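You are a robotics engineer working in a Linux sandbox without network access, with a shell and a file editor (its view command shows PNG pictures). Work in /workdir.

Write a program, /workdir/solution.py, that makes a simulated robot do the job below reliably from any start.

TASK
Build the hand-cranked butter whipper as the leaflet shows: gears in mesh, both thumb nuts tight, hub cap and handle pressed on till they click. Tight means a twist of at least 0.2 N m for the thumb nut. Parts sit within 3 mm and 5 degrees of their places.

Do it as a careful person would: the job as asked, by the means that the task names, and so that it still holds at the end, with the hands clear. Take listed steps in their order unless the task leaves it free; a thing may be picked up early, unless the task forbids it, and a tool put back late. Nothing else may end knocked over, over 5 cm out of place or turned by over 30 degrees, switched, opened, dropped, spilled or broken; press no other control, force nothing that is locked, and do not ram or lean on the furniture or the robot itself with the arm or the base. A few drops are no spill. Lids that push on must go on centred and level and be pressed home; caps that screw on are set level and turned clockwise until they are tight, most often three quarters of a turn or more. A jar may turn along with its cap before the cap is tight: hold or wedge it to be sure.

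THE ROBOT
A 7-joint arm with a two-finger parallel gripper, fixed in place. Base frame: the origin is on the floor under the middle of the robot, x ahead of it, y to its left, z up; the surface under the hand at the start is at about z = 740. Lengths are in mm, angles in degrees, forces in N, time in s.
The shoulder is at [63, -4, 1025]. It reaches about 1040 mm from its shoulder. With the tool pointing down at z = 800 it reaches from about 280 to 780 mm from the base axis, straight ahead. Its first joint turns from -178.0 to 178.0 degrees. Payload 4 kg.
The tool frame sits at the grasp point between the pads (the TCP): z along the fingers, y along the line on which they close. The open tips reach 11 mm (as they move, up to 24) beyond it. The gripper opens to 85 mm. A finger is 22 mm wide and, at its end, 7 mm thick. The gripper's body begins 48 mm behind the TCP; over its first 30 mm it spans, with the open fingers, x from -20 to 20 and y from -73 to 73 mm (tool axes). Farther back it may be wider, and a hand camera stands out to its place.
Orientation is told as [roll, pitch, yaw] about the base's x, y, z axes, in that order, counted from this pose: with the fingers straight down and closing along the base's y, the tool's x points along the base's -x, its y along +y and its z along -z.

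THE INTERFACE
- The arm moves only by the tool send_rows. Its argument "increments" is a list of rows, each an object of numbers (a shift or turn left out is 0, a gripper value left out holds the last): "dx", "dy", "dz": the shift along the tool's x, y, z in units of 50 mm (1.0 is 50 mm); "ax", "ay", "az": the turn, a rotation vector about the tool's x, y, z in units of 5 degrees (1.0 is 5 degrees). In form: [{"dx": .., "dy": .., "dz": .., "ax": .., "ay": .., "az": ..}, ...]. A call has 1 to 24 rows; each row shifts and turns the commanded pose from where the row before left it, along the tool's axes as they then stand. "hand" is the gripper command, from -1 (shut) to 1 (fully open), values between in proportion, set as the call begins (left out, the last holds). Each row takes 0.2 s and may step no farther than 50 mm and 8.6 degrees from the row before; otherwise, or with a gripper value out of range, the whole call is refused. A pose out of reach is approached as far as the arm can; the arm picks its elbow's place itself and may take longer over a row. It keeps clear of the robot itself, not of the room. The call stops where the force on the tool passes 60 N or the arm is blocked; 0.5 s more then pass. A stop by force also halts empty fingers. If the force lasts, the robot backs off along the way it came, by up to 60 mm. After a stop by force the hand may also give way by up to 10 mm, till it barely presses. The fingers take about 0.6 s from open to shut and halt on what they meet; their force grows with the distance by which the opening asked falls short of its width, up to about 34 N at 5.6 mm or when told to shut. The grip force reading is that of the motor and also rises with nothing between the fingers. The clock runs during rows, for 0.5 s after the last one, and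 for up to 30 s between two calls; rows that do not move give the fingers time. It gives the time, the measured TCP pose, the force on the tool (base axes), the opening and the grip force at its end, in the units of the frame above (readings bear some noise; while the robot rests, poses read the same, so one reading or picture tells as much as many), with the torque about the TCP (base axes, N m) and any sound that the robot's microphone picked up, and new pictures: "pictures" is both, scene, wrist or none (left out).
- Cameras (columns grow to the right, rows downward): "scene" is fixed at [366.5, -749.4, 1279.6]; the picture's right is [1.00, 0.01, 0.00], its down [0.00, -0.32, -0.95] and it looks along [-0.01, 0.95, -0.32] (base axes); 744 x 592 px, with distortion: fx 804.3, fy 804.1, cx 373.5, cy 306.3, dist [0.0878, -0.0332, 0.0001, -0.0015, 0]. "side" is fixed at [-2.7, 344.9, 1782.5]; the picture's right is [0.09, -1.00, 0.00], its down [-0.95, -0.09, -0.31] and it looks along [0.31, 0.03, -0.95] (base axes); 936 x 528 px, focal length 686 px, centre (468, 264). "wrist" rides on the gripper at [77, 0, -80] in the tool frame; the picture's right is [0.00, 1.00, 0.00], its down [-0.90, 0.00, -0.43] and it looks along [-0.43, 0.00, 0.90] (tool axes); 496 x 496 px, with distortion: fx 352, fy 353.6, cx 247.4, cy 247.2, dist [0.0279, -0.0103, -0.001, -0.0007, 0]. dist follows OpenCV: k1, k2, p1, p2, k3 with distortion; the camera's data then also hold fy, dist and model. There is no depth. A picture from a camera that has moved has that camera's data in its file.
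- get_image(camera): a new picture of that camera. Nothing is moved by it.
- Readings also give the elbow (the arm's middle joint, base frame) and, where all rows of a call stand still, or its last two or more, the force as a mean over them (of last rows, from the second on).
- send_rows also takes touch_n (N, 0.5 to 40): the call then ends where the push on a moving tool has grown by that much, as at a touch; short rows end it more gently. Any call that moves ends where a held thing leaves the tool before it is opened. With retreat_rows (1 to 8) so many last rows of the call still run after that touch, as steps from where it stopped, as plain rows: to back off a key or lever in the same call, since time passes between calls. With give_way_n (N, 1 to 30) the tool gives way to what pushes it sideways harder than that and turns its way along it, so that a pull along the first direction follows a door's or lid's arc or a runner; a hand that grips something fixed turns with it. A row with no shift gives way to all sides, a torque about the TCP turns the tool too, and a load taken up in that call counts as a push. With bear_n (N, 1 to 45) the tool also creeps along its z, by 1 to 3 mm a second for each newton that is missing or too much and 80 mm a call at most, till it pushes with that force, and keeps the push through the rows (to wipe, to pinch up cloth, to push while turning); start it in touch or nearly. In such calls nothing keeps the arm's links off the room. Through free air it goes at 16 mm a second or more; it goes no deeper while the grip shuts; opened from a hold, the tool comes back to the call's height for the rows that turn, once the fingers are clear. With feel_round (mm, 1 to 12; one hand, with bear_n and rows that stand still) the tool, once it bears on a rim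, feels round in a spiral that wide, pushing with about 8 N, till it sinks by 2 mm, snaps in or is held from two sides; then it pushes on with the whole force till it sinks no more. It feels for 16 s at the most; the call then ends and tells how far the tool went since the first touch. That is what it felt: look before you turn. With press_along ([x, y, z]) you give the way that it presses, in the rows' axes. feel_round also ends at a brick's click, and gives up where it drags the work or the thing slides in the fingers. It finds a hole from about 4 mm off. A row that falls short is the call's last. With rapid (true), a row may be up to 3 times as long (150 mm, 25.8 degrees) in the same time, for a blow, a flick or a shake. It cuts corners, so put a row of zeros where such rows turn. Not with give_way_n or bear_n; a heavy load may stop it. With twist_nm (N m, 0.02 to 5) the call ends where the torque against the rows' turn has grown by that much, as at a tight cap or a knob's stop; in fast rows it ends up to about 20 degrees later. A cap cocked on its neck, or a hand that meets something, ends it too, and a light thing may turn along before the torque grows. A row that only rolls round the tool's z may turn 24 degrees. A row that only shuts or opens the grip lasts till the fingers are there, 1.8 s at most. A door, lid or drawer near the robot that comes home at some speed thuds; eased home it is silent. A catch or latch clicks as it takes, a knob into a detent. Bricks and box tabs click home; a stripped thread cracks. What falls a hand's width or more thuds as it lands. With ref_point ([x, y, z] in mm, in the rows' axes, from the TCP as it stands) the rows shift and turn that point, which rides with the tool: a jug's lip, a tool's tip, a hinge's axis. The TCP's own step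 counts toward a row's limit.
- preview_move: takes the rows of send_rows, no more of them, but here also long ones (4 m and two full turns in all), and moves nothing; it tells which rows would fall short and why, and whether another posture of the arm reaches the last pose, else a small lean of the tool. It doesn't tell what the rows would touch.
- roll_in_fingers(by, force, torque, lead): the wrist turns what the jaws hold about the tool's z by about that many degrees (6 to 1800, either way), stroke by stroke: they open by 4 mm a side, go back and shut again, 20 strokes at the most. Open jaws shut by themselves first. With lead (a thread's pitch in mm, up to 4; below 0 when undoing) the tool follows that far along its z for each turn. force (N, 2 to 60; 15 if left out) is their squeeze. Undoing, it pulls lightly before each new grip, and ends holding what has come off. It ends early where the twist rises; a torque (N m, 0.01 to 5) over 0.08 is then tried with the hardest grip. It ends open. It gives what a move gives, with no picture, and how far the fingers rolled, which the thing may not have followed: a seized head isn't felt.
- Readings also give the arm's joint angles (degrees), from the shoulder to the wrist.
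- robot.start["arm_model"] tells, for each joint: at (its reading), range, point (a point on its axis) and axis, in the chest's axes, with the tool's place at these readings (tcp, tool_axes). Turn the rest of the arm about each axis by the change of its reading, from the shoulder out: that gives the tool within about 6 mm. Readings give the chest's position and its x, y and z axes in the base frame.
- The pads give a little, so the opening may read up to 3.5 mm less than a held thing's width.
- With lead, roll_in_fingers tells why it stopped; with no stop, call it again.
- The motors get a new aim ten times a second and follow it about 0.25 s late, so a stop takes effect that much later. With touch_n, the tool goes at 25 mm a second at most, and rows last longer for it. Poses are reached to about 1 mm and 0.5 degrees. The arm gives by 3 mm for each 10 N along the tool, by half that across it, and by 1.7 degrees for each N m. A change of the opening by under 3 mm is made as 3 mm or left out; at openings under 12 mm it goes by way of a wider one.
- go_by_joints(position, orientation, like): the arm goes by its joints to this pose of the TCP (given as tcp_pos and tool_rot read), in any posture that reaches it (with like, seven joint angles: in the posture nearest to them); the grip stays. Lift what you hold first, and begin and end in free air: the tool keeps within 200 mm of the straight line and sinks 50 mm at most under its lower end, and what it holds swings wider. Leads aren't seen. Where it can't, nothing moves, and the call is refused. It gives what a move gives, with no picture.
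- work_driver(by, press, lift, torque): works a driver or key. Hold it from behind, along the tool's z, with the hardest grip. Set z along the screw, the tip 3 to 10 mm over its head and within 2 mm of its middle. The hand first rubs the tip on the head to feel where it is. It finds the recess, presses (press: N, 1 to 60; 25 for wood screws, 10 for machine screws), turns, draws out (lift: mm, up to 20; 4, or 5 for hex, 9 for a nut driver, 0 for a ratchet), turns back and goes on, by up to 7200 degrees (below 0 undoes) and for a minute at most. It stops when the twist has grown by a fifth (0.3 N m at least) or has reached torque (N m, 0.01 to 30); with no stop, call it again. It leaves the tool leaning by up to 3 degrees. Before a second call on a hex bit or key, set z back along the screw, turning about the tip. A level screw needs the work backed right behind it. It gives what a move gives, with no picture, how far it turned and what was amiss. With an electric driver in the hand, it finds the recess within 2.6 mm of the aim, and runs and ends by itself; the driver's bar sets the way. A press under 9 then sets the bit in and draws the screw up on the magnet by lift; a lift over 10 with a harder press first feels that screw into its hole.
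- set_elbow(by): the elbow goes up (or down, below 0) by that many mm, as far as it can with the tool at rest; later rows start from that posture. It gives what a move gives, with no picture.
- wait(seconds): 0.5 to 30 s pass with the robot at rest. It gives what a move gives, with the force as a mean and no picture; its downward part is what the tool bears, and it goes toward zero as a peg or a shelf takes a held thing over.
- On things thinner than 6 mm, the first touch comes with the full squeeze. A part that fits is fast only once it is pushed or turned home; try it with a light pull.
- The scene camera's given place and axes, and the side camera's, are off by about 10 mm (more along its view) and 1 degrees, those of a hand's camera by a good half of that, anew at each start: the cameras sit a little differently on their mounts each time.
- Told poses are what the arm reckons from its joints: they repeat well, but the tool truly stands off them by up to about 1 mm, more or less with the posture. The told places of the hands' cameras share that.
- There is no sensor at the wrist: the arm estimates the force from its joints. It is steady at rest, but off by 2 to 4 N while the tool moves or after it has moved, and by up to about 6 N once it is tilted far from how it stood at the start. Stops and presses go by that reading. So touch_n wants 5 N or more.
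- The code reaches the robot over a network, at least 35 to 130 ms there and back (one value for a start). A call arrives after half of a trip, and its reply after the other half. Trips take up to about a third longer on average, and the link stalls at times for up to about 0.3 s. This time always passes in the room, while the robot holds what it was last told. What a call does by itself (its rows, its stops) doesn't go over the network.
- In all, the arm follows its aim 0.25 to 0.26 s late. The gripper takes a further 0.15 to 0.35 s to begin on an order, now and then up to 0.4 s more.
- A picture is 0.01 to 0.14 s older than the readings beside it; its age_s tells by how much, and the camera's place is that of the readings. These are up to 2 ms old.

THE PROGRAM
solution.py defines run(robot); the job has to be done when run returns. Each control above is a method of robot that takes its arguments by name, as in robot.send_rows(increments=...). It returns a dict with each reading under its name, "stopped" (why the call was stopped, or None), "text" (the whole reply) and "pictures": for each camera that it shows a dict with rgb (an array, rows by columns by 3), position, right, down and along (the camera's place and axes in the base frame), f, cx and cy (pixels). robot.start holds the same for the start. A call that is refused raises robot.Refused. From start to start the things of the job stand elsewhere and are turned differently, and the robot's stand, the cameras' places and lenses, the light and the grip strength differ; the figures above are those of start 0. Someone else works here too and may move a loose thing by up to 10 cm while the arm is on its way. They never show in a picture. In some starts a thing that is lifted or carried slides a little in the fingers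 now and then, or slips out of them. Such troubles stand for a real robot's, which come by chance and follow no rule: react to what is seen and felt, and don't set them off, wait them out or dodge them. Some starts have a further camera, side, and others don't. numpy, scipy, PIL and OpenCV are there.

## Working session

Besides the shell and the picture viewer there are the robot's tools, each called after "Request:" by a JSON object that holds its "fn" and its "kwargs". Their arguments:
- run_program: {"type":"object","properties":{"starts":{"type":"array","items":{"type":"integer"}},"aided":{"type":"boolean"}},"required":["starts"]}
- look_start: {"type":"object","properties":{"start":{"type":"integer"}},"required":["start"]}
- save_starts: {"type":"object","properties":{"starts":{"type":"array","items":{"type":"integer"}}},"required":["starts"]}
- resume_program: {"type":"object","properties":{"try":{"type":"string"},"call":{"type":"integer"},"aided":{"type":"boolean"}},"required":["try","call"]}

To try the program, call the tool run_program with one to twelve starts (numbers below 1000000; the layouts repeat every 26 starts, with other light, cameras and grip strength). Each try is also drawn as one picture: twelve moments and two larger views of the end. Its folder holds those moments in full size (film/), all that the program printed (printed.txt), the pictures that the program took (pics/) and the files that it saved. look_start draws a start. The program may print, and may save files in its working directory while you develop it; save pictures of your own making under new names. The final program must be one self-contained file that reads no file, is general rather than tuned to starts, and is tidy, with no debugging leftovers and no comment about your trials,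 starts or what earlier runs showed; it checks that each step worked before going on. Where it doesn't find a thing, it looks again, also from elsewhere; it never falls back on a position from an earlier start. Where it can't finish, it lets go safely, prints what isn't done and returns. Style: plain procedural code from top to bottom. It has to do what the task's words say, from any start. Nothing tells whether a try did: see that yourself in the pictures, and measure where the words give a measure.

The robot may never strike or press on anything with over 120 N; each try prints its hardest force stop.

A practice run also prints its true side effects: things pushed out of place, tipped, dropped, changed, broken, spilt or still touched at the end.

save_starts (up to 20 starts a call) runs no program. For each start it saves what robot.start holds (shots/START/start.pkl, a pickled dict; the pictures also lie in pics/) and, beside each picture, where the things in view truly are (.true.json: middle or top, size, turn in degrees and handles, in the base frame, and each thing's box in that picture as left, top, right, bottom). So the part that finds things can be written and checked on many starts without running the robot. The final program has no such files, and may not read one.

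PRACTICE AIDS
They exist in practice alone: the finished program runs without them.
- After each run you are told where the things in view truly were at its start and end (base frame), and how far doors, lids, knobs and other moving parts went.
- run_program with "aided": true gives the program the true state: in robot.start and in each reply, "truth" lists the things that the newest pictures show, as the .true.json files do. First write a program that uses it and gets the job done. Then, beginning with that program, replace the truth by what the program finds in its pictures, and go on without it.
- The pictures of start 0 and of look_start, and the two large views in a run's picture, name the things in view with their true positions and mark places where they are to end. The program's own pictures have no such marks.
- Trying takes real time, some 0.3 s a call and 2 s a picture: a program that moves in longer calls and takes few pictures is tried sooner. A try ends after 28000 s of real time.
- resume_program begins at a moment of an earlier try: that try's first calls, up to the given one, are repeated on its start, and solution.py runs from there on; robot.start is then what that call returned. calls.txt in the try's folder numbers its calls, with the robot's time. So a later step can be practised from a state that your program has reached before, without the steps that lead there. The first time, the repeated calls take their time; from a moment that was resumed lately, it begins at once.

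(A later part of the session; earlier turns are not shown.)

```bash
cd /workdir && cat src/10_geometry.py src/20_shapes.py
```

```text
"""Builds the hand-cranked butter whipper in the order of its leaflet.

Poses are 4 x 4 matrices in mm and degrees. A part's frame lies in the middle of its underside, z up. Parts are found
by fitting the edges of their known shapes to the wrist camera's pictures, which is calibrated anew on every run.
"""
from contextlib import suppress
from types import SimpleNamespace

import cv2
import numpy as np
from numpy.linalg import inv, norm
from scipy.spatial import cKDTree
from scipy.spatial.transform import Rotation

TABLE = 740.0
SHOULDER = np.array([60.0, 0.0, 1025.0])
UPPER_ARM, FOREARM, HAND_LENGTH = 420.8, 314.3, 310.0
DOWN = np.diag([-1.0, 1.0, -1.0, 1.0])  # the tool pointing down at yaw 0

S = SimpleNamespace()  # all that the program knows about the robot and the table


class Trouble(Exception):
    """A step did not go as planned."""


class Missing(Trouble):
    """A thing is nowhere to be seen, however long the robot looks."""


# ---------------------------------------------------------------- poses

def turn(x=0.0, y=0.0, z=0.0):
    pose = np.eye(4)
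    pose[:3, :3] = cv2.Rodrigues(np.radians([x, y, z]))[0]
    return pose


def at(x=0.0, y=0.0, z=0.0, yaw=0.0):
    pose = turn(z=yaw)
    pose[:3, 3] = x, y, z
    return pose


def nudge(change):
    """The pose of three shifts and a rotation vector."""
    return at(*change[:3]) @ turn(*change[3:6])


def rotvec(pose):
    return Rotation.from_matrix(pose[:3, :3]).as_rotvec(degrees=True)


def apply(pose, points):
    return points @ pose[:3, :3].T + pose[:3, 3]


def unit(vectors):
    return vectors / np.maximum(norm(vectors, axis=-1, keepdims=True), 1e-9)


def wrap(angle, period=360.0):
    return (angle + period / 2) % period - period / 2


def yaw_of(pose):
    return np.degrees(np.arctan2(pose[1, 0], pose[0, 0]))


def tilt_of(pose):
    return np.degrees(np.arccos(np.clip(pose[2, 2], -1, 1)))


def apart(a, b):
    return norm(a[:2, 3] - b[:2, 3])


def azimuth(pose):
    return np.degrees(np.arctan2(pose[1, 3] - SHOULDER[1], pose[0, 3] - SHOULDER[0]))


def radius(pose):
    return norm(pose[:2, 3] - SHOULDER[:2])


def polar(angle, distance, z):
    """The frame at that azimuth and distance from the shoulder, with its x pointing outwards."""
    return at(*SHOULDER[:2], z, angle) @ at(distance)


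def raised(pose, height):
    return at(z=height) @ pose


def at_level(pose, other):
    """The pose, moved up or down to the other's height."""
    return raised(pose, other[2, 3] - pose[2, 3])


def spun(pose, angle, pivot):
    """The pose, turned about the vertical through the pivot's origin."""
    return at(*pivot[:3, 3], angle) @ at(*-pivot[:3, 3]) @ pose


# ---------------------------------------------------------------- shapes of the parts

def ring(radii, angles, x=0.0, y=0.0):
    return np.column_stack([x + radii * np.cos(np.radians(angles)), y + radii * np.sin(np.radians(angles))])


def circle(r, x=0.0, y=0.0):
    return ring(r, np.arange(0, 360, 5.0), x, y)


def hexagon(flats):
    return ring(flats / np.sqrt(3), np.arange(30, 390, 60.0))


def hull(*outlines):
    return cv2.convexHull(np.vstack(outlines).astype(np.float32))[:, 0].astype(float)


def teeth(count, root, tip):
    radii = np.array([root, (root + tip) / 2, tip, tip, (root + tip) / 2, root])
    sides = np.array([-1.55, -1.3, -0.65, 0.65, 1.3, 1.55])
    return np.vstack([ring(radii, k * 360 / count + np.degrees(sides / radii)) for k in range(count)])


def lid_outline():
    ear = ring(13.0, np.arange(-90, 91, 10.0), 68)
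    half = np.vstack([ear, ring(52.0, np.linspace(14.5, 165.5, 60))])
    return np.vstack([half, -half])


def along(points):
    """Points about 1 mm apart on a polyline, and its direction at each."""
    lengths = np.r_[0, np.cumsum(norm(np.diff(points, axis=0), axis=1))]
    count = max(1, round(lengths[-1]))
    where = (np.arange(count) + 0.5) * lengths[-1] / count
    spots = [np.column_stack([np.interp(where + d, lengths, c) for c in points.T]) for d in (0, -0.3, 0.3)]
    return spots[0], unit(spots[2] - spots[1])


def loop(outline, z, weight=1.0, side=1):
    """Edge rows (point, direction, way out of the solid, weight) of a level anticlockwise outline."""
    points, ways = along(np.column_stack([np.vstack([outline, outline[:1]]), np.full(len(outline) + 1, z)]))
    outs = side * np.cross(ways, [0, 0, 1]) + [0, 0, 1]
    return np.column_stack([points, ways, outs, np.full(len(points), weight)])


def piece(edges=(), flanks=(), slabs=()):
    return SimpleNamespace(edges=list(edges), flanks=list(flanks), slabs=list(slabs))


def plate(outline, z0, z1, foot=0.4):
    return piece([loop(outline, z1)] + [loop(outline, z0, foot)] * (foot > 0), slabs=[(outline, z0, z1, 1)])


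def hole(outline, z0, z1):
    return piece([loop(outline, z1, side=-1)], slabs=[(outline, z0, z1, 0)])


def socket(r, depth):
    """A round hole in the underside."""
    edges = loop(circle(r), 0, side=-1)
    edges[:, 8] = -1
    return piece([edges], slabs=[(circle(r), 0, depth, 0)])


def lathe(profile, rims, x=0.0, y=0.0):
    """A turned solid with the profile [(r, z), ...]; rims gives the weights of the profile's sharp corners."""
    points, ways = along(np.array(profile, float))
    points, ways = points[ways[:, 1] > 0.2], ways[ways[:, 1] > 0.2]
    flanks = [[x, y, z, 0, 0, 1, r, dr / dz] for (r, z), (dr, dz) in zip(points, ways)]
    edges = [loop(circle(profile[k][0], x, y), profile[k][1], weight) for k, weight in rims.items()]
    return piece(edges, [np.array(flanks)], [(circle(r, x, y), z - 0.5, z + 0.5, 1) for r, z in points])


def wire(corners, r):
    points, ways = along(corners)
    return piece(flanks=[np.column_stack([points, ways, np.full(len(points), r), np.zeros(len(points))])])


def shape(*pieces):
    """Joins pieces into sharp edges, round flanks and a grid of solid millimetre cubes."""
    edges = np.vstack([e for p in pieces for e in p.edges])
    flanks = np.vstack([np.zeros((0, 8))] + [f for p in pieces for f in p.flanks])
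    slabs = [s for p in pieces for s in p.slabs]
    corners = np.vstack([s[0] for s in slabs])
    low = np.floor(np.r_[corners.min(0), min(s[1] for s in slabs)]) - 2
    high = np.ceil(np.r_[corners.max(0), max(s[2] for s in slabs)]) + 2
    solid = np.zeros((high - low).astype(int), bool)
    for outline, z0, z1, filled in slabs:
        fine = np.zeros((solid.shape[0] * 5, solid.shape[1] * 5), np.uint8)
        cv2.fillPoly(fine, [np.int32(np.round((outline - low[:2])[:, ::-1] * 5 - 0.5))], 1)
        solid[fine[2::5, 2::5] > 0, int(z0 - low[2] + 0.5):int(z1 - low[2] + 0.5)] = filled
    skin = solid & ~(np.roll(solid, -1, 2) & np.roll(solid, 1, 2) & np.roll(solid, 1, 0) & np.roll(solid, -1, 0)
                     & np.roll(solid, 1, 1) & np.roll(solid, -1, 1))
    wires = flanks[flanks[:, 6] < 2, :3]
    return SimpleNamespace(edges=edges, flanks=flanks, solid=solid, low=low,
                           skin=np.vstack([np.argwhere(skin) + low + 0.5, wires]))


def board(width, length, lean):
    """A sheet that stands on the x axis and leans back towards +y."""
    edges = loop(np.array([[-1, 0], [1, 0], [1, 2], [-1, 2]]) * [width / 2, length / 2], 0)
    skin = np.dstack(np.meshgrid(np.arange(-width / 2, width / 2, 3), np.arange(0, length, 3), 0.0)).reshape(-1, 3)
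    slope = turn(x=90 - lean)
    edges[:, :9] = apply(slope, edges[:, :9].reshape(-1, 3)).reshape(-1, 9)
    return SimpleNamespace(edges=edges, flanks=np.zeros((0, 8)), solid=None, skin=apply(slope, skin))


POST_X = 68.0
RED_X = 23.25
BLUE_XY = (5.0, 35.6)
CRANK_LENGTH = 49.5


def post(x):
    return lathe([(7, 14), (7, 84.3), (3.9, 84.3), (3.9, 132.5), (2.9, 134)], {1: 1, 3: 0.3, 4: 0.7}, x)


def beater_loop(angle, r, top):
    corners = [[7, 0, 2.7], [r - 4, 0, 2.7], [r, 0, 6.7], [r, 0, top - 4], [r - 4, 0, top], [5, 0, top + 4.7]]
    return wire(apply(turn(z=angle), np.array(corners, float)), 1.1)


LID_PINS = (lathe([(7, 6), (7, 19), (3.9, 19), (3.9, 38), (2.3, 40)], {0: 0.3, 1: 0.5, 4: 0.5}, RED_X),
            lathe([(3.9, 6), (3.9, 29), (2.3, 31)], {0: 0.3, 2: 0.5}, *BLUE_XY))

SHAPES = {
    'base': shape(plate(hull(*[circle(23, x, y) for x in (-64.7, 64.7) for y in (-32.8, 32.8)]), 1, 13.3),
                  plate(circle(51.2), 13, 18.7, 0), hole(circle(46.7), 14, 18.7), post(-POST_X), post(POST_X)),
    'bowl': shape(lathe([(46, 0), (46, 70)], {0: 0.3, 1: 1}), hole(circle(43.6), 3, 70),
                  lathe([(3.7, 3), (3.7, 21.5), (2.3, 23)], {2: 0.3})),
    'beater': shape(lathe([(7, 0), (7, 20), (5.1, 22), (5.1, 69.5)], {3: 0.3}), plate(hexagon(7.8), 69.5, 78, 0),
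                    plate(hexagon(5.2), 78, 80, 0), *[beater_loop(a, 36, 40.2) for a in (60, 180, 300)],
                    *[beater_loop(a, 27, 29.3) for a in (0, 120, 240)]),
    'lid': shape(plate(lid_outline(), 0, 6), hole(circle(5.6), 0, 6), hole(circle(4.4, -POST_X), 0, 6),
                 hole(circle(4.4, POST_X), 0, 6), *LID_PINS),
    'pinion': shape(plate(teeth(12, 9.3, 13.7), 0, 10), hole(hexagon(8.4), 0, 10)),
    'blue gear': shape(plate(teeth(24, 21.1, 25.5), 0, 10), plate(teeth(12, 9.3, 13.7), 10, 23, 0),
                       hole(circle(4.1), 0, 23)),
    'red gear': shape(plate(teeth(28, 25.1, 29.5), 0, 10), lathe([(9, 10), (9, 35)], {1: 0.5}),
                      plate(hexagon(13), 35, 45, 0), lathe([(3.7, 45), (3.7, 53), (2.7, 54)], {2: 0.5})),
    'sleeve': shape(lathe([(8.5, 0), (8.5, 26)], {0: 0.7, 1: 1}), hole(circle(4.3), 0, 25.3)),
    'bar': shape(plate(hull(circle(14, -POST_X), circle(14, POST_X)), 0, 6), hole(circle(9.5, RED_X), 0, 6),
                 hole(circle(4.3, -POST_X), 0, 6), hole(circle(4.3, POST_X), 0, 6)),
    'nut': shape(lathe([(8, 0), (8, 3), (13.4, 3), (13.4, 13)], {0: 0.7, 2: 0.7, 3: 1}), hole(circle(4.3), 0, 13),
                 socket(4.9, 1)),
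    'crank': shape(plate(hull(circle(13), circle(9, CRANK_LENGTH)), 0, 10), hole(hexagon(13.3), 0, 10),
                   lathe([(3.9, 10), (3.9, 24.5), (2.7, 26)], {0: 0.3, 2: 0.5}, CRANK_LENGTH)),
    'cap': shape(lathe([(10, 0), (10, 10.7), (8.5, 12.3), (5, 13)], {0: 0.7, 1: 1}), socket(3.7, 8)),
    'handle': shape(lathe([(8.9, 0), (8.9, 7.7), (13, 16.3), (13, 29.3), (9, 33.5), (5.5, 35)],
                          {0: 1, 2: 0.3, 3: 0.3})),
    'leaflet': board(402, 308, 31),
    # From afar a gear's teeth blur into a circle.
    'pinion blur': shape(plate(circle(12), 0, 10), hole(circle(4.4), 0, 10)),
    'blue gear blur': shape(plate(circle(24), 0, 10), plate(circle(11.5), 10, 23, 0), hole(circle(4.1), 0, 23)),
    'red gear blur': shape(plate(circle(28), 0, 10), lathe([(9, 10), (9, 35)], {1: 0.5})),
    # A detail tells apart the turns at which a part's outline is the same.
    'pinion detail': shape(hole(hexagon(8.4), 9, 10)),
    'red gear detail': shape(plate(hexagon(13), 35, 45, 0.7)),
    'lid detail': shape(*LID_PINS),
    'bar detail': shape(hole(circle(9.5, RED_X), 5, 6)),
    # A foot shows only where the part stands on its head.
    'nut foot': shape(socket(8, 1)),
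    'cap foot': shape(socket(3.7, 1)),
}

# The bounds of each material's tone (brightness, redness, yellowness) against the table's.
STEEL = (-0.9, -0.08, -0.15), (0.7, 0.16, 0.33)
BRASS = (-1.3, -0.12, 0.17), (0.7, 0.55, 2.2)
BLACK = (-2.2, -0.12, -0.2), (-0.35, 0.17, 0.22)
CREAM = (-0.25, -0.05, 0.08), (0.8, 0.2, 0.55)
BLUE = (-1.4, -0.55, -1.1), (0.1, -0.03, -0.2)
RED = (-1.3, 0.5, 0.25), (0.2, 1.5, 1.2)
WOOD = (-0.9, 0.22, 0.3), (0.1, 0.52, 0.85)
PAPER = (-0.25, -0.05, 0.0), (0.7, 0.12, 0.2)

ON_REST = at(z=12)
ON_SIDE = at(z=13) @ turn(y=90) @ at(z=-17.5)  # the handle's stance

# The tilts and rolls at which a part that has fallen can come to rest.
TUMBLES = {
    'beater': [(113, 8), (113, -8)],
    'lid': [(152, 126), (161, 194), (142, 316)],
    'pinion': [(90, 0)],
    'blue gear': [(90, 0), (134, 0), (180, 0)],
    'red gear': [(121, 0)],
    'sleeve': [(90, 0)],
    'nut': [(90, 0), (180, 0)],
    'cap': [(90, 0), (180, 0)],
}


def resting(name, turned):
    """The stance of a part that is so turned: its lowest point at z = 0, its middle over the origin."""
    skin = apply(turned, SHAPES[name].skin)
    return at(*-skin[:, :2].mean(0), 0.5 - skin[:, 2].min()) @ turned


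def tumbled_stances(name):
    return [resting(name, turn(y=tilt) @ turn(z=roll)) for tilt, roll in TUMBLES.get(name, ())]


def kind(tones, least, period, stances=(at(),), turns=(0,), teeth=0):
    """How a thing looks.

    least: the share of its edges that must show from afar. period: the turn after which it looks the same (0 if
    round). stances: the ways in which it may lie. turns: those after which it looks much the same.
    """
    return SimpleNamespace(tones=np.array(tones), least=least, period=period, stances=stances, turns=turns, teeth=teeth)


KINDS = {
    'bowl': kind(STEEL, 0.31, 0),
    'beater': kind(STEEL, 0.36, 120, turns=(0, 60)),
    'lid': kind(CREAM, 0.5, 360, (at(), ON_REST)),
    'pinion': kind(BRASS, 0.38, 60, turns=np.arange(0, 30, 7.5), teeth=12),
    'blue gear': kind(BLUE, 0.33, 30, turns=np.arange(0, 30, 3.75), teeth=24),
    'red gear': kind(RED, 0.33, 180, turns=np.arange(0, 12, 3.2), teeth=28),
    'sleeve': kind(BLACK, 0.57, 0),
    'bar': kind(STEEL, 0.58, 360, (at(), ON_REST)),
    'nut': kind(BRASS, 0.58, 0),
    'crank': kind(STEEL, 0.42, 360, (at(-22),)),
    'cap': kind(BLACK, 0.54, 0),
    'handle': kind(WOOD, 0.45, 0, (at(), ON_SIDE)),
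    'leaflet': kind(PAPER, 0.33, 360, (at(z=2),)),
}
```

```bash
cd /workdir && cat src/30_vision.py
```

```text
# ---------------------------------------------------------------- fitting shapes to pictures

def tool_of(reply):
    pose = np.eye(4)
    pose[:3, :3] = Rotation.from_euler('xyz', reply['tool_rot'], degrees=True).as_matrix()
    return at(*reply['tcp_pos']) @ pose @ DOWN


def view_of(reply, camera='wrist'):
    """A picture freed of distortion, with the told poses of the camera and the tool."""
    shot = reply['pictures'][camera]
    lens = np.array([[shot['f'], 0, shot['cx']], [0, shot.get('fy', shot['f']), shot['cy']], [0, 0, 1]])
    rgb = cv2.undistort(np.asarray(shot['rgb'], np.float32), lens, np.array(shot.get('dist', np.zeros(5)), float))
    told = at(*shot['position'])
    u, _, v = np.linalg.svd(np.column_stack([shot['right'], shot['down'], shot['along']]))
    told[:3, :3] = u @ v
    return SimpleNamespace(rgb=cv2.GaussianBlur(rgb, (0, 0), 0.6), lens=lens, told=told, tool=tool_of(reply),
                           gap=reply['finger_gap'])


def camera_of(view):
    return view.told @ S.mount


def project(view, points):
    """Pixels of points given in the camera's frame."""
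    return points[..., :2] / np.maximum(points[..., 2:], 1.0) * view.lens.diagonal()[:2] + view.lens[:2, 2]


def fingertip(gap):
    """How far the fingertips reach beyond the TCP."""
    return np.sqrt(57.49 ** 2 - (gap / 2 - 5.7) ** 2) - 33


def finger_boxes(gap):
    """Boxes (low and high corner, tool frame) round the finger on the +y side."""
    y, z = gap / 2, fingertip(gap)
    return np.array([[[-11, y, z - 38], [10, y + 7, z]], [[-8, y + 6, z - 45], [8, y + 13, z - 10]],
                     [[-14, y + 2, z - 60], [13, y + 22, z - 37]], [[-20, y + 2, -90], [20, y + 40, z - 54]],
                     [[-20, -1, -90], [20, 40, -48]]])


def behind_fingers(view, points, margin=1.0):
    """Which of the points (base frame) the fingers hide from the camera."""
    to_tool = inv(view.tool)
    eye = apply(to_tool, camera_of(view)[:3, 3])
    rays = apply(to_tool, points) - eye + 1e-6
    hidden = np.zeros(len(points), bool)
    for box in finger_boxes(view.gap) + [[-margin] * 3, [margin] * 3]:
        for side in (1, -1):
            ends = (box[:, None] * [1, side, 1] - eye) / rays
            enter, leave = ends.min(0).max(1), ends.max(0).min(1)
            hidden |= (enter < leave) & (enter < 1)
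    return hidden


def behind_solid(form, points, eye):
    """Which of the points the solid hides from the eye, all in the solid's frame."""
    ways = unit(eye - points) + 1e-6
    ends = (np.array([form.low, form.low + form.solid.shape])[:, None] - points) / ways
    enter, leave = np.maximum(ends.min(0).max(1), 0.5), ends.max(0).min(1)
    hidden = enter < leave
    if hidden.any():
        steps = enter[hidden, None] + np.arange(0, (leave - enter)[hidden].max(), 1.3)
        cells = points[hidden, None] + steps[..., None] * ways[hidden, None] - form.low
        cells = np.clip(cells.astype(int), 0, np.array(form.solid.shape) - 1)
        hidden[hidden] = form.solid[cells[..., 0], cells[..., 1], cells[..., 2]].any(1)
    return hidden


def contour(form, eye):
    """The shape's edge rows, with the outlines that its round flanks show to the eye."""
    centres, axes, radii, slopes = form.flanks[:, :3], form.flanks[:, 3:6], form.flanks[:, 6:7], form.flanks[:, 7:]
    height = ((eye - centres) * axes).sum(1, keepdims=True)
    across = eye - centres - height * axes
    cos = (radii + slopes * height) / np.maximum(norm(across, axis=1, keepdims=True), 1e-6)
    rows = [form.edges]
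    for side in (1, -1):
        outs = cos * unit(across) + side * np.sqrt(np.maximum(1 - cos ** 2, 0)) * np.cross(axes, unit(across))
        row = np.column_stack([centres + radii * outs, unit(axes + slopes * outs), outs, np.full(len(cos), 0.7)])
        rows.append(row[np.abs(cos[:, 0]) < 0.97])
    return np.vstack(rows)


def visible_edges(view, form, pose, others=()):
    """The edge rows of a shape that the view shows; others are (shape, pose) of things that may hide them."""
    camera = camera_of(view)
    eye = apply(inv(pose), camera[:3, 3])
    rows = contour(form, eye)
    rows = rows[::max(1, int(norm(eye) / 150), len(rows) // 700)]
    local = apply(inv(camera) @ pose, rows[:, :3])
    pixels = project(view, local)
    rows = rows[(local[:, 2] > 20) & (pixels > 8).all(1) & (pixels < np.array(view.rgb.shape[1::-1]) - 9).all(1)]
    if form.solid is None:
        return rows
    rows = rows[~behind_solid(form, rows[:, :3] + 0.9 * rows[:, 6:9], eye)]
    rows = rows[~behind_fingers(view, apply(pose, rows[:, :3]))]
    for other, place in others:
        starts = apply(inv(place) @ pose, rows[:, :3] + 0.9 * rows[:, 6:9])
        rows = rows[~behind_solid(other, starts, apply(inv(place), camera[:3, 3]))]
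    return rows


def nearest_edges(view, pixels, normals, span):
    """For each pixel, the distance along its normal to the likeliest edge, and that edge's strength (0 to 1)."""
    offsets = np.arange(-span - 1.5, span + 1.6, 0.5)
    line = pixels[:, None] + offsets[:, None] * normals[:, None]
    sideways = (normals[:, ::-1] * [1, -1])[:, None]
    colour = sum(cv2.remap(view.rgb, np.float32(line + k * sideways), None, cv2.INTER_LINEAR,
                           borderMode=cv2.BORDER_REPLICATE) for k in (-1, 0, 1)) / 3
    slope = norm(colour[:, 2:] - colour[:, :-2], axis=2)
    before, middle, after = slope[:, :-2], slope[:, 1:-1], slope[:, 2:]
    strength = np.tanh(np.maximum(middle - 2.5, 0) / (colour[:, 2:-2].mean(2) + 30) / 0.1)
    strength *= (middle >= before) & (middle > after)
    offsets = offsets[2:-2] + 0.25 * (after - before) / np.maximum(2 * middle - before - after, 1e-6)
    merit = strength * middle ** 0.25 * np.exp(-0.5 * (offsets / (0.8 * span)) ** 2)
    best = np.arange(len(pixels)), merit.argmax(1)
    return np.clip(offsets[best], -span - 1, span + 1), strength[best]


def match_edges(view, rows, seen_as, span):
    """Compares edge rows, posed in the camera's frame by seen_as, with the picture."""
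    pixels = project(view, apply(seen_as, rows[:, :3]))
    ways = project(view, apply(seen_as, rows[:, :3] + 0.5 * rows[:, 3:6])) - pixels
    normals = unit(ways)[:, ::-1] * [1, -1]
    lengths = norm(ways, axis=1)
    offsets, strength = nearest_edges(view, pixels, normals, span)
    return pixels, normals, offsets, strength, rows[:, 9] * np.minimum(lengths / np.median(lengths), 1)


def adjust(sights, seen_as, spreads, spans):
    """Finds the values for which edges lie best on their pictures, kept near zero by their spreads.

    sights(values) lists (view, edge rows); seen_as(values) lists their poses in the camera's frame. Returns the
    values and the share of the edges that the pictures bear out.
    """
    spreads = np.array(spreads, float)
    values, free, share = np.zeros(len(spreads)), np.flatnonzero(spreads), 0.0
    for step, span in enumerate(spans):
        if step % 3 == 0:
            edges = sights(values)
        moved = [seen_as(values + 0.01 * np.eye(len(values))[k]) for k in free]
        slopes, gaps, weights, fulls = [], [], [], []
        for k, ((view, rows), pose) in enumerate(zip(edges, seen_as(values))):
            if len(rows) > 3:
                pixels, normals, offsets, strength, weight = match_edges(view, rows, pose, span)
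                shifted = np.array([project(view, apply(m[k], rows[:, :3])) for m in moved]).reshape(-1, len(rows), 2)
                slopes.append(((shifted - pixels) * normals).sum(2).T / 0.01)
                gaps.append(offsets)
                weights.append(weight * strength)
                fulls.append(weight)
        if not gaps:
            return values, 0.0
        slopes, gaps, weights, fulls = [np.concatenate(a) for a in (slopes, gaps, weights, fulls)]
        change, scale, prior = np.zeros(len(free)), 0.25 + 0.25 * span, spreads[free] ** -2.0
        for _ in range(4):
            trust = weights / (1 + ((gaps - slopes @ change) / scale) ** 2) / (2.5 * scale) ** 2
            change = np.linalg.solve(slopes.T * trust @ slopes + np.diag(prior),
                                     slopes.T * trust @ gaps - prior * values[free])
        values[free] += change
        share = weights @ np.exp(-0.5 * ((gaps - slopes @ change) / 0.8) ** 2) / max(fulls.sum(), 15)
    return values, share


FINE = (3, 2, 2, 1.5, 1.5)
COARSE = (7, 5, 4) + FINE


def fit(name, pose, views, spreads, others=(), spans=FINE, pivot=None):
    """Refines a part's pose; spreads tell how far it may shift and turn about the pivot (or its upright origin)."""
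    pivot = at(*pose[:3, 3]) if pivot is None else pivot
    rest = inv(pivot) @ pose
    if name in KINDS and not KINDS[name].period and tilt_of(pose) < 45:
        spreads = [*spreads[:5], 0]
    form, eyes = SHAPES[name], [inv(camera_of(view)) @ pivot for view in views]
    values, share = adjust(lambda v: [(w, visible_edges(w, form, pivot @ nudge(v) @ rest, others)) for w in views],
                           lambda v: [eye @ nudge(v) @ rest for eye in eyes], spreads, spans)
    return pivot @ nudge(values) @ rest, share


def best_of(fits):
    return max(fits, key=lambda fitted: fitted[1])


def agreement(name, pose, views, others=()):
    """The share of a part's edges that the views bear out, with the part at that pose."""
    return fit(name, pose, views, [0.01, 0.01, 0, 0, 0, 0], others, (2,))[1]
```

```bash
cd /workdir && cat src/40_finding.py
```

```text
# ---------------------------------------------------------------- finding things on the table

MAP_CORNER, MAP_SIZE, CELL = np.array([-250.0, -440.0]), (640, 736), 2.0
LEVELS = np.array([0, 3, 6, 10, 13, 18, 23, 26, 30, 35, 40, 45, 52, 60, 70, 80, 90, 100, 110])


def from_above(view, image, z):
    """Redraws an image of the view as a map of the level z."""
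    to_camera = inv(camera_of(view)) @ at(*MAP_CORNER, z)
    warp = view.lens @ (to_camera[:3, [0, 1, 3]] * [CELL, CELL, 1])
    return cv2.warpPerspective(np.float32(image), warp, MAP_SIZE, flags=cv2.INTER_LINEAR | cv2.WARP_INVERSE_MAP)


def map_cells():
    return np.dstack(np.meshgrid(np.arange(MAP_SIZE[0]), np.arange(MAP_SIZE[1]))) * CELL + MAP_CORNER


def clear_pixels(view):
    """1 where the fingers and the picture's border leave the view free."""
    height, width = view.rgb.shape[:2]
    pixels = np.dstack(np.meshgrid(np.arange(1.5, width, 4), np.arange(1.5, height, 4), 1.0))
    points = apply(camera_of(view), 300 * pixels.reshape(-1, 3) @ inv(view.lens).T)
    clear = np.uint8(~behind_fingers(view, points, 4 if S.calibrated else 9)).reshape(pixels.shape[:2])
    clear = cv2.erode(clear, np.ones((5, 5)), borderValue=0)
    return np.float32(cv2.resize(clear, (width, height), interpolation=cv2.INTER_NEAREST))


def tone(rgb):
    """Brightness, redness and yellowness on a log scale."""
    return np.log(np.float32(rgb) + 4) @ np.float32([[1 / 3, 1, 0.5], [1 / 3, -1, 0.5], [1 / 3, 0, -1]])


def spot_base(views):
    """A rough pose of the base, the largest green patch on the table, or None."""
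    green, seen = 0, 0
    for view in views:
        clear = clear_pixels(view)
        green += from_above(view, clear * (tone(view.rgb)[..., 1] < -0.22), TABLE + 13)
        seen += from_above(view, clear, TABLE + 13)
    patches = cv2.morphologyEx(np.uint8(green > 0.3 * seen + 0.3), cv2.MORPH_OPEN, np.ones((5, 5)))
    outlines = cv2.findContours(patches, cv2.RETR_EXTERNAL, cv2.CHAIN_APPROX_NONE)[0]
    outline = max(outlines, key=cv2.contourArea, default=None)
    if outline is None or cv2.contourArea(outline) * CELL ** 2 < 12000:
        return None
    middle, (width, length), angle = cv2.minAreaRect(outline)
    return at(*np.array(middle) * CELL + MAP_CORNER, TABLE, angle + 90 * (length > width))


def fit_mount(views, base, spreads=(3, 3, 3, 0.4, 0.4, 0.4, 3, 3, 0, 2), spans=COARSE):
    """Corrects the camera's mount together with the base's pose, and returns the latter."""
    values, _ = adjust(lambda v: [(w, visible_edges(w, SHAPES['base'], base @ at(*v[6:]))) for w in views],
                       lambda v: [inv(camera_of(w) @ nudge(v)) @ base @ at(*v[6:]) for w in views], spreads, spans)
    S.mount = S.mount @ nudge(values)
    return base @ at(*values[6:])


def tones_at(view, points):
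    pixels = np.int32(project(view, apply(inv(camera_of(view)), points)) + 0.5)
    shown = (pixels > 4).all(1) & (pixels < np.array(view.rgb.shape[1::-1]) - 5).all(1)
    shown &= ~behind_fingers(view, points, 3)
    return tone(view.rgb[pixels[shown, 1], pixels[shown, 0]])


def table_tone(views, base):
    """The table's tone: that of most of the surface round the base."""
    spots = np.column_stack([ring(np.linspace(110, 200, 400), np.arange(400) * 137.5), np.zeros(400)])
    return np.median(np.vstack([tones_at(view, apply(base, spots)) for view in views]), axis=0)


def has_tone(name, tones):
    low, high = KINDS[name].tones + S.table_tone
    return ((tones > low) & (tones < high)).all(-1)


def coloured_like(name, pose, views):
    """Whether the visible skin of a thing at that pose has the thing's colour, and the leaflet its print."""
    form = SHAPES[name]
    points, tones = form.skin[::len(form.skin) // 300 + 1], []
    for view in views:
        eye = apply(inv(pose), camera_of(view)[:3, 3])
        shown = points if form.solid is None else points[~behind_solid(form, points + 1.2 * unit(eye - points), eye)]
        tones.append(tones_at(view, apply(pose, shown)))
    tones = np.vstack(tones)
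    if len(tones) < 20 or name == 'leaflet' and np.median(np.abs(np.diff(tones[:, 0]))) < 0.05:
        return False
    overexposed = tones[:, 0] > np.log(235)
    return (has_tone(name, tones) | overexposed).mean() > 0.35


def layers_of(view):
    """For each pixel: its edge (a vector at twice the gradient's angle), that it counts, and if it is bare table."""
    light = np.log(view.rgb + 20)
    right, down = camera_of(view)[0, :2] + 1j * camera_of(view)[1, :2]
    edge = ((cv2.Sobel(light, -1, 1, 0) * right + cv2.Sobel(light, -1, 0, 1) * down) ** 2).sum(2) / 64
    edge = edge / (np.abs(edge) + 0.06 ** 2)
    off = tone(cv2.GaussianBlur(view.rgb, (0, 0), 1.2)) - S.table_tone
    bare = (np.abs(off[..., 0] + 0.1) < 0.65) & (np.abs(off[..., 1]) < 0.15) & (np.abs(off[..., 2]) < 0.27)
    bare = cv2.morphologyEx(np.uint8(bare), cv2.MORPH_OPEN, np.ones((7, 7)))
    return np.float32(np.dstack([edge.real, edge.imag, np.ones_like(bare), bare]) * view.clear[..., None])


def level_maps(views, floor=TABLE):
    """Maps of the levels over a floor: the edges on which the views agree, how many see each, and bare table behind."""
    for view in views:
        view.clear = clear_pixels(view)
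    layers = [cv2.GaussianBlur(layers_of(view), (0, 0), 0.9) for view in views]
    maps = SimpleNamespace(floor=floor, edges=[], seen=[], bare=[])
    for z in LEVELS:
        total = sum(from_above(view, layer, floor + z) for view, layer in zip(views, layers))
        maps.edges.append(total[..., :2] / np.maximum(total[..., 2:3], 1.3))
        maps.seen.append(np.float16(total[..., 2]))
        maps.bare.append(np.float16(total[..., 3]))
    maps.tones = sum(from_above(view, tone(view.rgb) * view.clear[..., None], floor + LEVELS[3]) for view in views)
    maps.tones /= np.maximum(maps.seen[3], 0.01)[..., None]
    return maps


def table_in(maps):
    """The map's cells that belong to the table."""
    bare = cv2.morphologyEx(np.uint8(maps.bare[0] > 0.75 * maps.seen[0] + 0.45), cv2.MORPH_OPEN, np.ones((13, 13)))
    outlines = cv2.findContours(bare, cv2.RETR_EXTERNAL, cv2.CHAIN_APPROX_NONE)[0]
    if not outlines:
        raise Missing('the table is nowhere to be seen')
    table = cv2.fillConvexPoly(np.zeros_like(bare), cv2.convexHull(max(outlines, key=cv2.contourArea)), 1)
    return cv2.erode(table, np.ones((9, 9))) > 0


def candidates(name, stance, maps, area):
    """The poses at which a part, lying as in stance, agrees best with the maps' edges and tones, with scores.

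    Small parts are only sought in the area.
    """
    form = SHAPES.get(name + ' blur', SHAPES[name])
    eye = apply(inv(stance), np.array([0, 0, 3000.0]))
    rows = contour(form, eye)
    if form.solid is not None:
        rows = rows[~behind_solid(form, rows[:, :3] + 0.9 * rows[:, 6:9], eye)]
    points, ways = apply(stance, rows[:, :3]), rows[:, 3:6] @ stance[:2, :3].T
    keep = np.flatnonzero((points[:, 2] < LEVELS[-1]) & (norm(ways, axis=1) > 0.4))
    keep = keep[np.linspace(0, len(keep) - 1, 70).astype(int)]
    spots, levels = points[keep, :2] @ [1, 1j], np.abs(points[keep, 2:] - LEVELS).argmin(1)
    normals = -(unit(ways[keep]) @ [1, 1j]) ** 2 * rows[keep, 9] / rows[keep, 9].sum()
    size = np.abs(spots).max()
    coarse = 1 if size < 40 else 2 if size < 120 else 4
    cell, pad = CELL * coarse, int(size / CELL / coarse) + 2
    width, height = MAP_SIZE[0] // coarse, MAP_SIZE[1] // coarse
    edges = {(k, c): np.pad(cv2.resize(maps.edges[k][..., c], (width, height), interpolation=cv2.INTER_AREA), pad)
             for k in set(levels) for c in (0, 1)}
    best, best_yaw = np.zeros((2, height, width), np.float32)
    period = 360 if tilt_of(stance) > 45 else 0 if KINDS[name].teeth else KINDS[name].period
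    for yaw in np.arange(0, period or 1, np.degrees(cell / size)):
        spin, score = np.exp(1j * np.radians(yaw)), np.zeros_like(best)
        for spot, level, normal in zip(spots * spin / cell + pad + pad * 1j, levels, normals * spin ** 2):
            window = np.s_[round(spot.imag):round(spot.imag) + height, round(spot.real):round(spot.real) + width]
            cv2.scaleAdd(edges[level, 0][window], normal.real, score, score)
            cv2.scaleAdd(edges[level, 1][window], normal.imag, score, score)
        best_yaw[score > best] = yaw
        best = np.maximum(best, score)
    if name == 'crank':  # its steel is much like the table, but its hole shows dark
        light = maps.tones[..., 0]
        dark = np.clip(cv2.GaussianBlur(light, (0, 0), 5) - cv2.GaussianBlur(light, (0, 0), 1.5), 0, 0.5)
        hubs = (map_cells() - MAP_CORNER) @ [1, 1j] + stance[0, 3] * np.exp(1j * np.radians(best_yaw))
        best += cv2.remap(dark, np.float32(hubs.real / CELL), np.float32(hubs.imag / CELL), cv2.INTER_LINEAR)
    elif size < 40 and name != 'beater':
        toned = np.float32(has_tone(name, maps.tones))
        best += cv2.GaussianBlur(toned, (0, 0), size / cell / 2) - cv2.GaussianBlur(toned, (0, 0), size / cell * 1.5)
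    if size < 40:
        best *= cv2.erode(np.uint8(area), np.ones((5, 5)))
    poses = []
    for _ in range(10 if size < 60 else 4):
        _, score, _, (u, v) = cv2.minMaxLoc(best)
        x, y = (np.array([u, v]) + 0.5) * cell + MAP_CORNER - CELL / 2
        poses.append((at(x, y, maps.floor, best_yaw[v, u]) @ stance, score))
        cv2.circle(best, (u, v), int(max(14, size / 2) / cell), 0, -1)
    return poses


def height_of(name):
    return SHAPES[name].skin[:, 2].max() + 0.5


def floor_of(name, pose):
    """The height of a thing's lowest point."""
    return apply(pose, SHAPES[name].skin)[:, 2].min() - 0.5


def perched(name, pose):
    return floor_of(name, pose) > TABLE + 8


def settle(name, pose, views, others=()):
    """Fits a loose part that lies within a few mm of the pose, trying the turns at which it looks alike."""
    may_lean = KINDS[name].period and (len(KINDS[name].stances) > 1 or tilt_of(pose) > 45)
    spreads = [4, 4, 3, 3, 3, 4] if may_lean or perched(name, pose) and len(views) > 1 else [4, 4, 0.4, 0, 0, 4]
    scale = max(view.lens[0, 0] / norm((camera_of(view) - pose)[:3, 3]) for view in views)
    spans = np.geomspace(4 * max(1, scale), 2.5, 4)
    if KINDS[name].teeth and scale < 1.6:
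        pose, spans = fit(name + ' blur', pose, views, spreads, others, spans)[0], (3, 2.5, 2)
    options = [pose @ turn(z=a) for a in KINDS[name].turns]
    if not KINDS[name].period and abs(pose[2, 2]) < 0.7:
        options = [spun(pose, a, pose @ at(z=height_of(name) / 2)) for a in range(0, 360, 45)]
    pose = best_of(fit(name, option, views, spreads, others, spans) for option in options)[0]
    if name + ' detail' in SHAPES:
        pose = max([pose @ turn(z=a) for a in np.arange(0, KINDS[name].period - 1, 360 / (KINDS[name].teeth or 2))],
                   key=lambda option: max(0.12, agreement(name + ' detail', option, views, others)))
    return fit(name, pose, views, spreads, others)


def footprint(name, pose, margin=0):
    """The map's cells under a thing."""
    spots = (apply(pose, SHAPES[name].skin[::7])[:, :2] - MAP_CORNER) / CELL
    cells = np.zeros(MAP_SIZE[::-1], np.uint8)
    cv2.fillConvexPoly(cells, np.int32(hull(spots) + 0.5), 1)
    return cv2.dilate(cells, np.ones((1 + 2 * int(margin / CELL),) * 2)) > 0


def overlapping(name, pose, thing):
    cells, others = footprint(name, pose), footprint(thing.name, thing.pose)
    return (cells & others).sum() > 0.4 * min(cells.sum(), others.sum())


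def still_there(thing, views):
    fixed = thing.built or thing.name == 'leaflet'
    return fixed or agreement(thing.name, thing.pose, views) > 0.5 * KINDS[thing.name].least


def vacant(area):
    """The cells of the area on which no known thing stands."""
    return area & ~np.any([footprint(thing.name, thing.pose, 6) for thing in S.things], axis=0)


def has_tumbled(name, pose):
    return name in TUMBLES and tilt_of(pose) > 45


def all_but(thing):
    return [other for other in S.things if other is not thing]


def obstacles_of(things):
    return cKDTree(np.vstack([apply(thing.pose, SHAPES[thing.name].skin) for thing in things]))


def doubt(name, pose):
    """What speaks against a find: that it was tried in vain, or has tumbled, above all where nothing could lie."""
    amount = 0.1 * sum(norm((pose - spot)[:3, 3]) < 8 for spot in S.tried_in_vain)
    if has_tumbled(name, pose):
        odd = floor_of(name, pose) < TABLE - 5 or S.free_table[footprint(name, pose)].mean() < 0.8
        amount += 1 if odd else 0.05
    return amount


def rests_on(whipper, name, pose):
    """Whether a part at that pose touches the whipper, and is not just a likeness of one of its parts."""
    rims = apply(pose, SHAPES[name].edges[:, :3])
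    gaps = whipper.query(rims[rims[:, 2] > floor_of(name, pose) + 3])[0]
    return (gaps < 2).mean() < 0.5 and whipper.query(apply(pose, SHAPES[name].skin[::5]))[0].min() < 4


def sightings(name, stances, views, maps, area, others=()):
    """The poses at which the views may show a part, each with its score on the maps and the share of edges shown."""
    found = []
    for stance in stances:
        for pose, score in candidates(name, stance, maps, area):
            showing = [view for view in views if len(tones_at(view, apply(pose, SHAPES[name].skin[::200])))]
            if showing and coloured_like(name, pose, showing):
                found.append((*settle(name, pose, showing, others), score))
    return found


def find_things(names, views, maps, area, strictness=1.0, tumbled=False):
    """Adds the things of these names that the views show on the table to S.things. Returns the names that are left."""
    offers, names = [], list(names)
    for name in sorted(set(names)):
        stances = [*KINDS[name].stances, *(tumbled_stances(name) if tumbled else ())]
        for pose, share, score in sightings(name, stances, views, maps, area):
            share -= doubt(name, pose)
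            if share > strictness * KINDS[name].least:
                merit = score - 1 - apart(pose, S.base.pose) / 2000 if name == 'leaflet' else share
                offers.append((merit, name, pose))
    for _, name, pose in sorted(offers, key=lambda offer: -offer[0]):
        rivals = [thing for thing in S.things if overlapping(name, pose, thing)]
        if name in names and not any(still_there(thing, views) for thing in rivals):
            for thing in rivals:
                thing.lost = True
            names.remove(name)
            S.things.append(SimpleNamespace(name=name, pose=pose, built=False, lost=False))
    return names


PERCHES = (15, 88, 101, 114, 126, 138, 149)  # the heights at which the whipper may hold up a part


def find_on_whipper(name, views):
    """Adds a part that has fallen on the whipper to S.things. Returns whether the views show one."""
    parts = [thing for thing in S.things if thing.built]
    whipper, others = obstacles_of(parts), [(SHAPES[part.name], part.pose) for part in parts]
    stances = [stance for stance in KINDS[name].stances if stance is not ON_REST] + tumbled_stances(name)
    area, offers = footprint('base', S.base.pose, 16), []
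    for z in PERCHES:
        for pose, share, _ in sightings(name, stances, views, level_maps(views, TABLE + z), area, others):
            share = min(share, 1.5 * agreement(name, pose, views))  # most of it must be in plain view
            dbg('   perch', z, share, (inv(S.base.pose) @ pose)[:3, 3], tilt_of(pose), rests_on(whipper, name, pose))
            if share > KINDS[name].least and rests_on(whipper, name, pose):
                offers.append((pose, share))
    if offers:
        S.things.append(SimpleNamespace(name=name, pose=best_of(offers)[0], built=False, lost=False))
    return bool(offers)


def map_the_rest(maps):
    """Fills whatever else stands on the table with points, and notes where the table is open to view and free."""
    standing = S.table & (maps.seen[0] > 1.5) & (maps.bare[0] < 0.6)
    for thing in S.things:
        standing &= ~footprint(thing.name, thing.pose, 10)
    standing = cv2.dilate(cv2.morphologyEx(np.uint8(standing), cv2.MORPH_OPEN, np.ones((6, 6))), np.ones((9, 9))) > 0
    cells, points = map_cells(), [[0, 0, 0]]
    for z, bare in zip(LEVELS, maps.bare):
        spots = cells[::2, ::2][(standing & (bare < 0.6))[::2, ::2]]
        points.append(np.column_stack([spots, np.full(len(spots), TABLE + z)]))
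    S.foreign = cKDTree(np.vstack(points))
    S.open_table = S.table & ~(standing & (maps.bare[np.searchsorted(LEVELS, 52)] < 0.6))
    edges = np.max([norm(level, axis=2) for level in maps.edges[:8]], axis=0)
    free = (maps.bare[0] > 0.5 * maps.seen[0] + 0.7) & (cv2.dilate(edges, np.ones((5, 5))) < 0.4)
    for thing in S.things:
        free |= footprint(thing.name, thing.pose, 20)
    for thing in S.things:
        if thing.name in ('lid', 'bar', 'leaflet'):  # the lid and the bar leave a rest behind
            free &= ~footprint(thing.name, thing.pose, 10)
    S.free_table = cv2.morphologyEx(np.uint8(free & S.table & ~standing), cv2.MORPH_OPEN, np.ones((19, 19))) > 0
```

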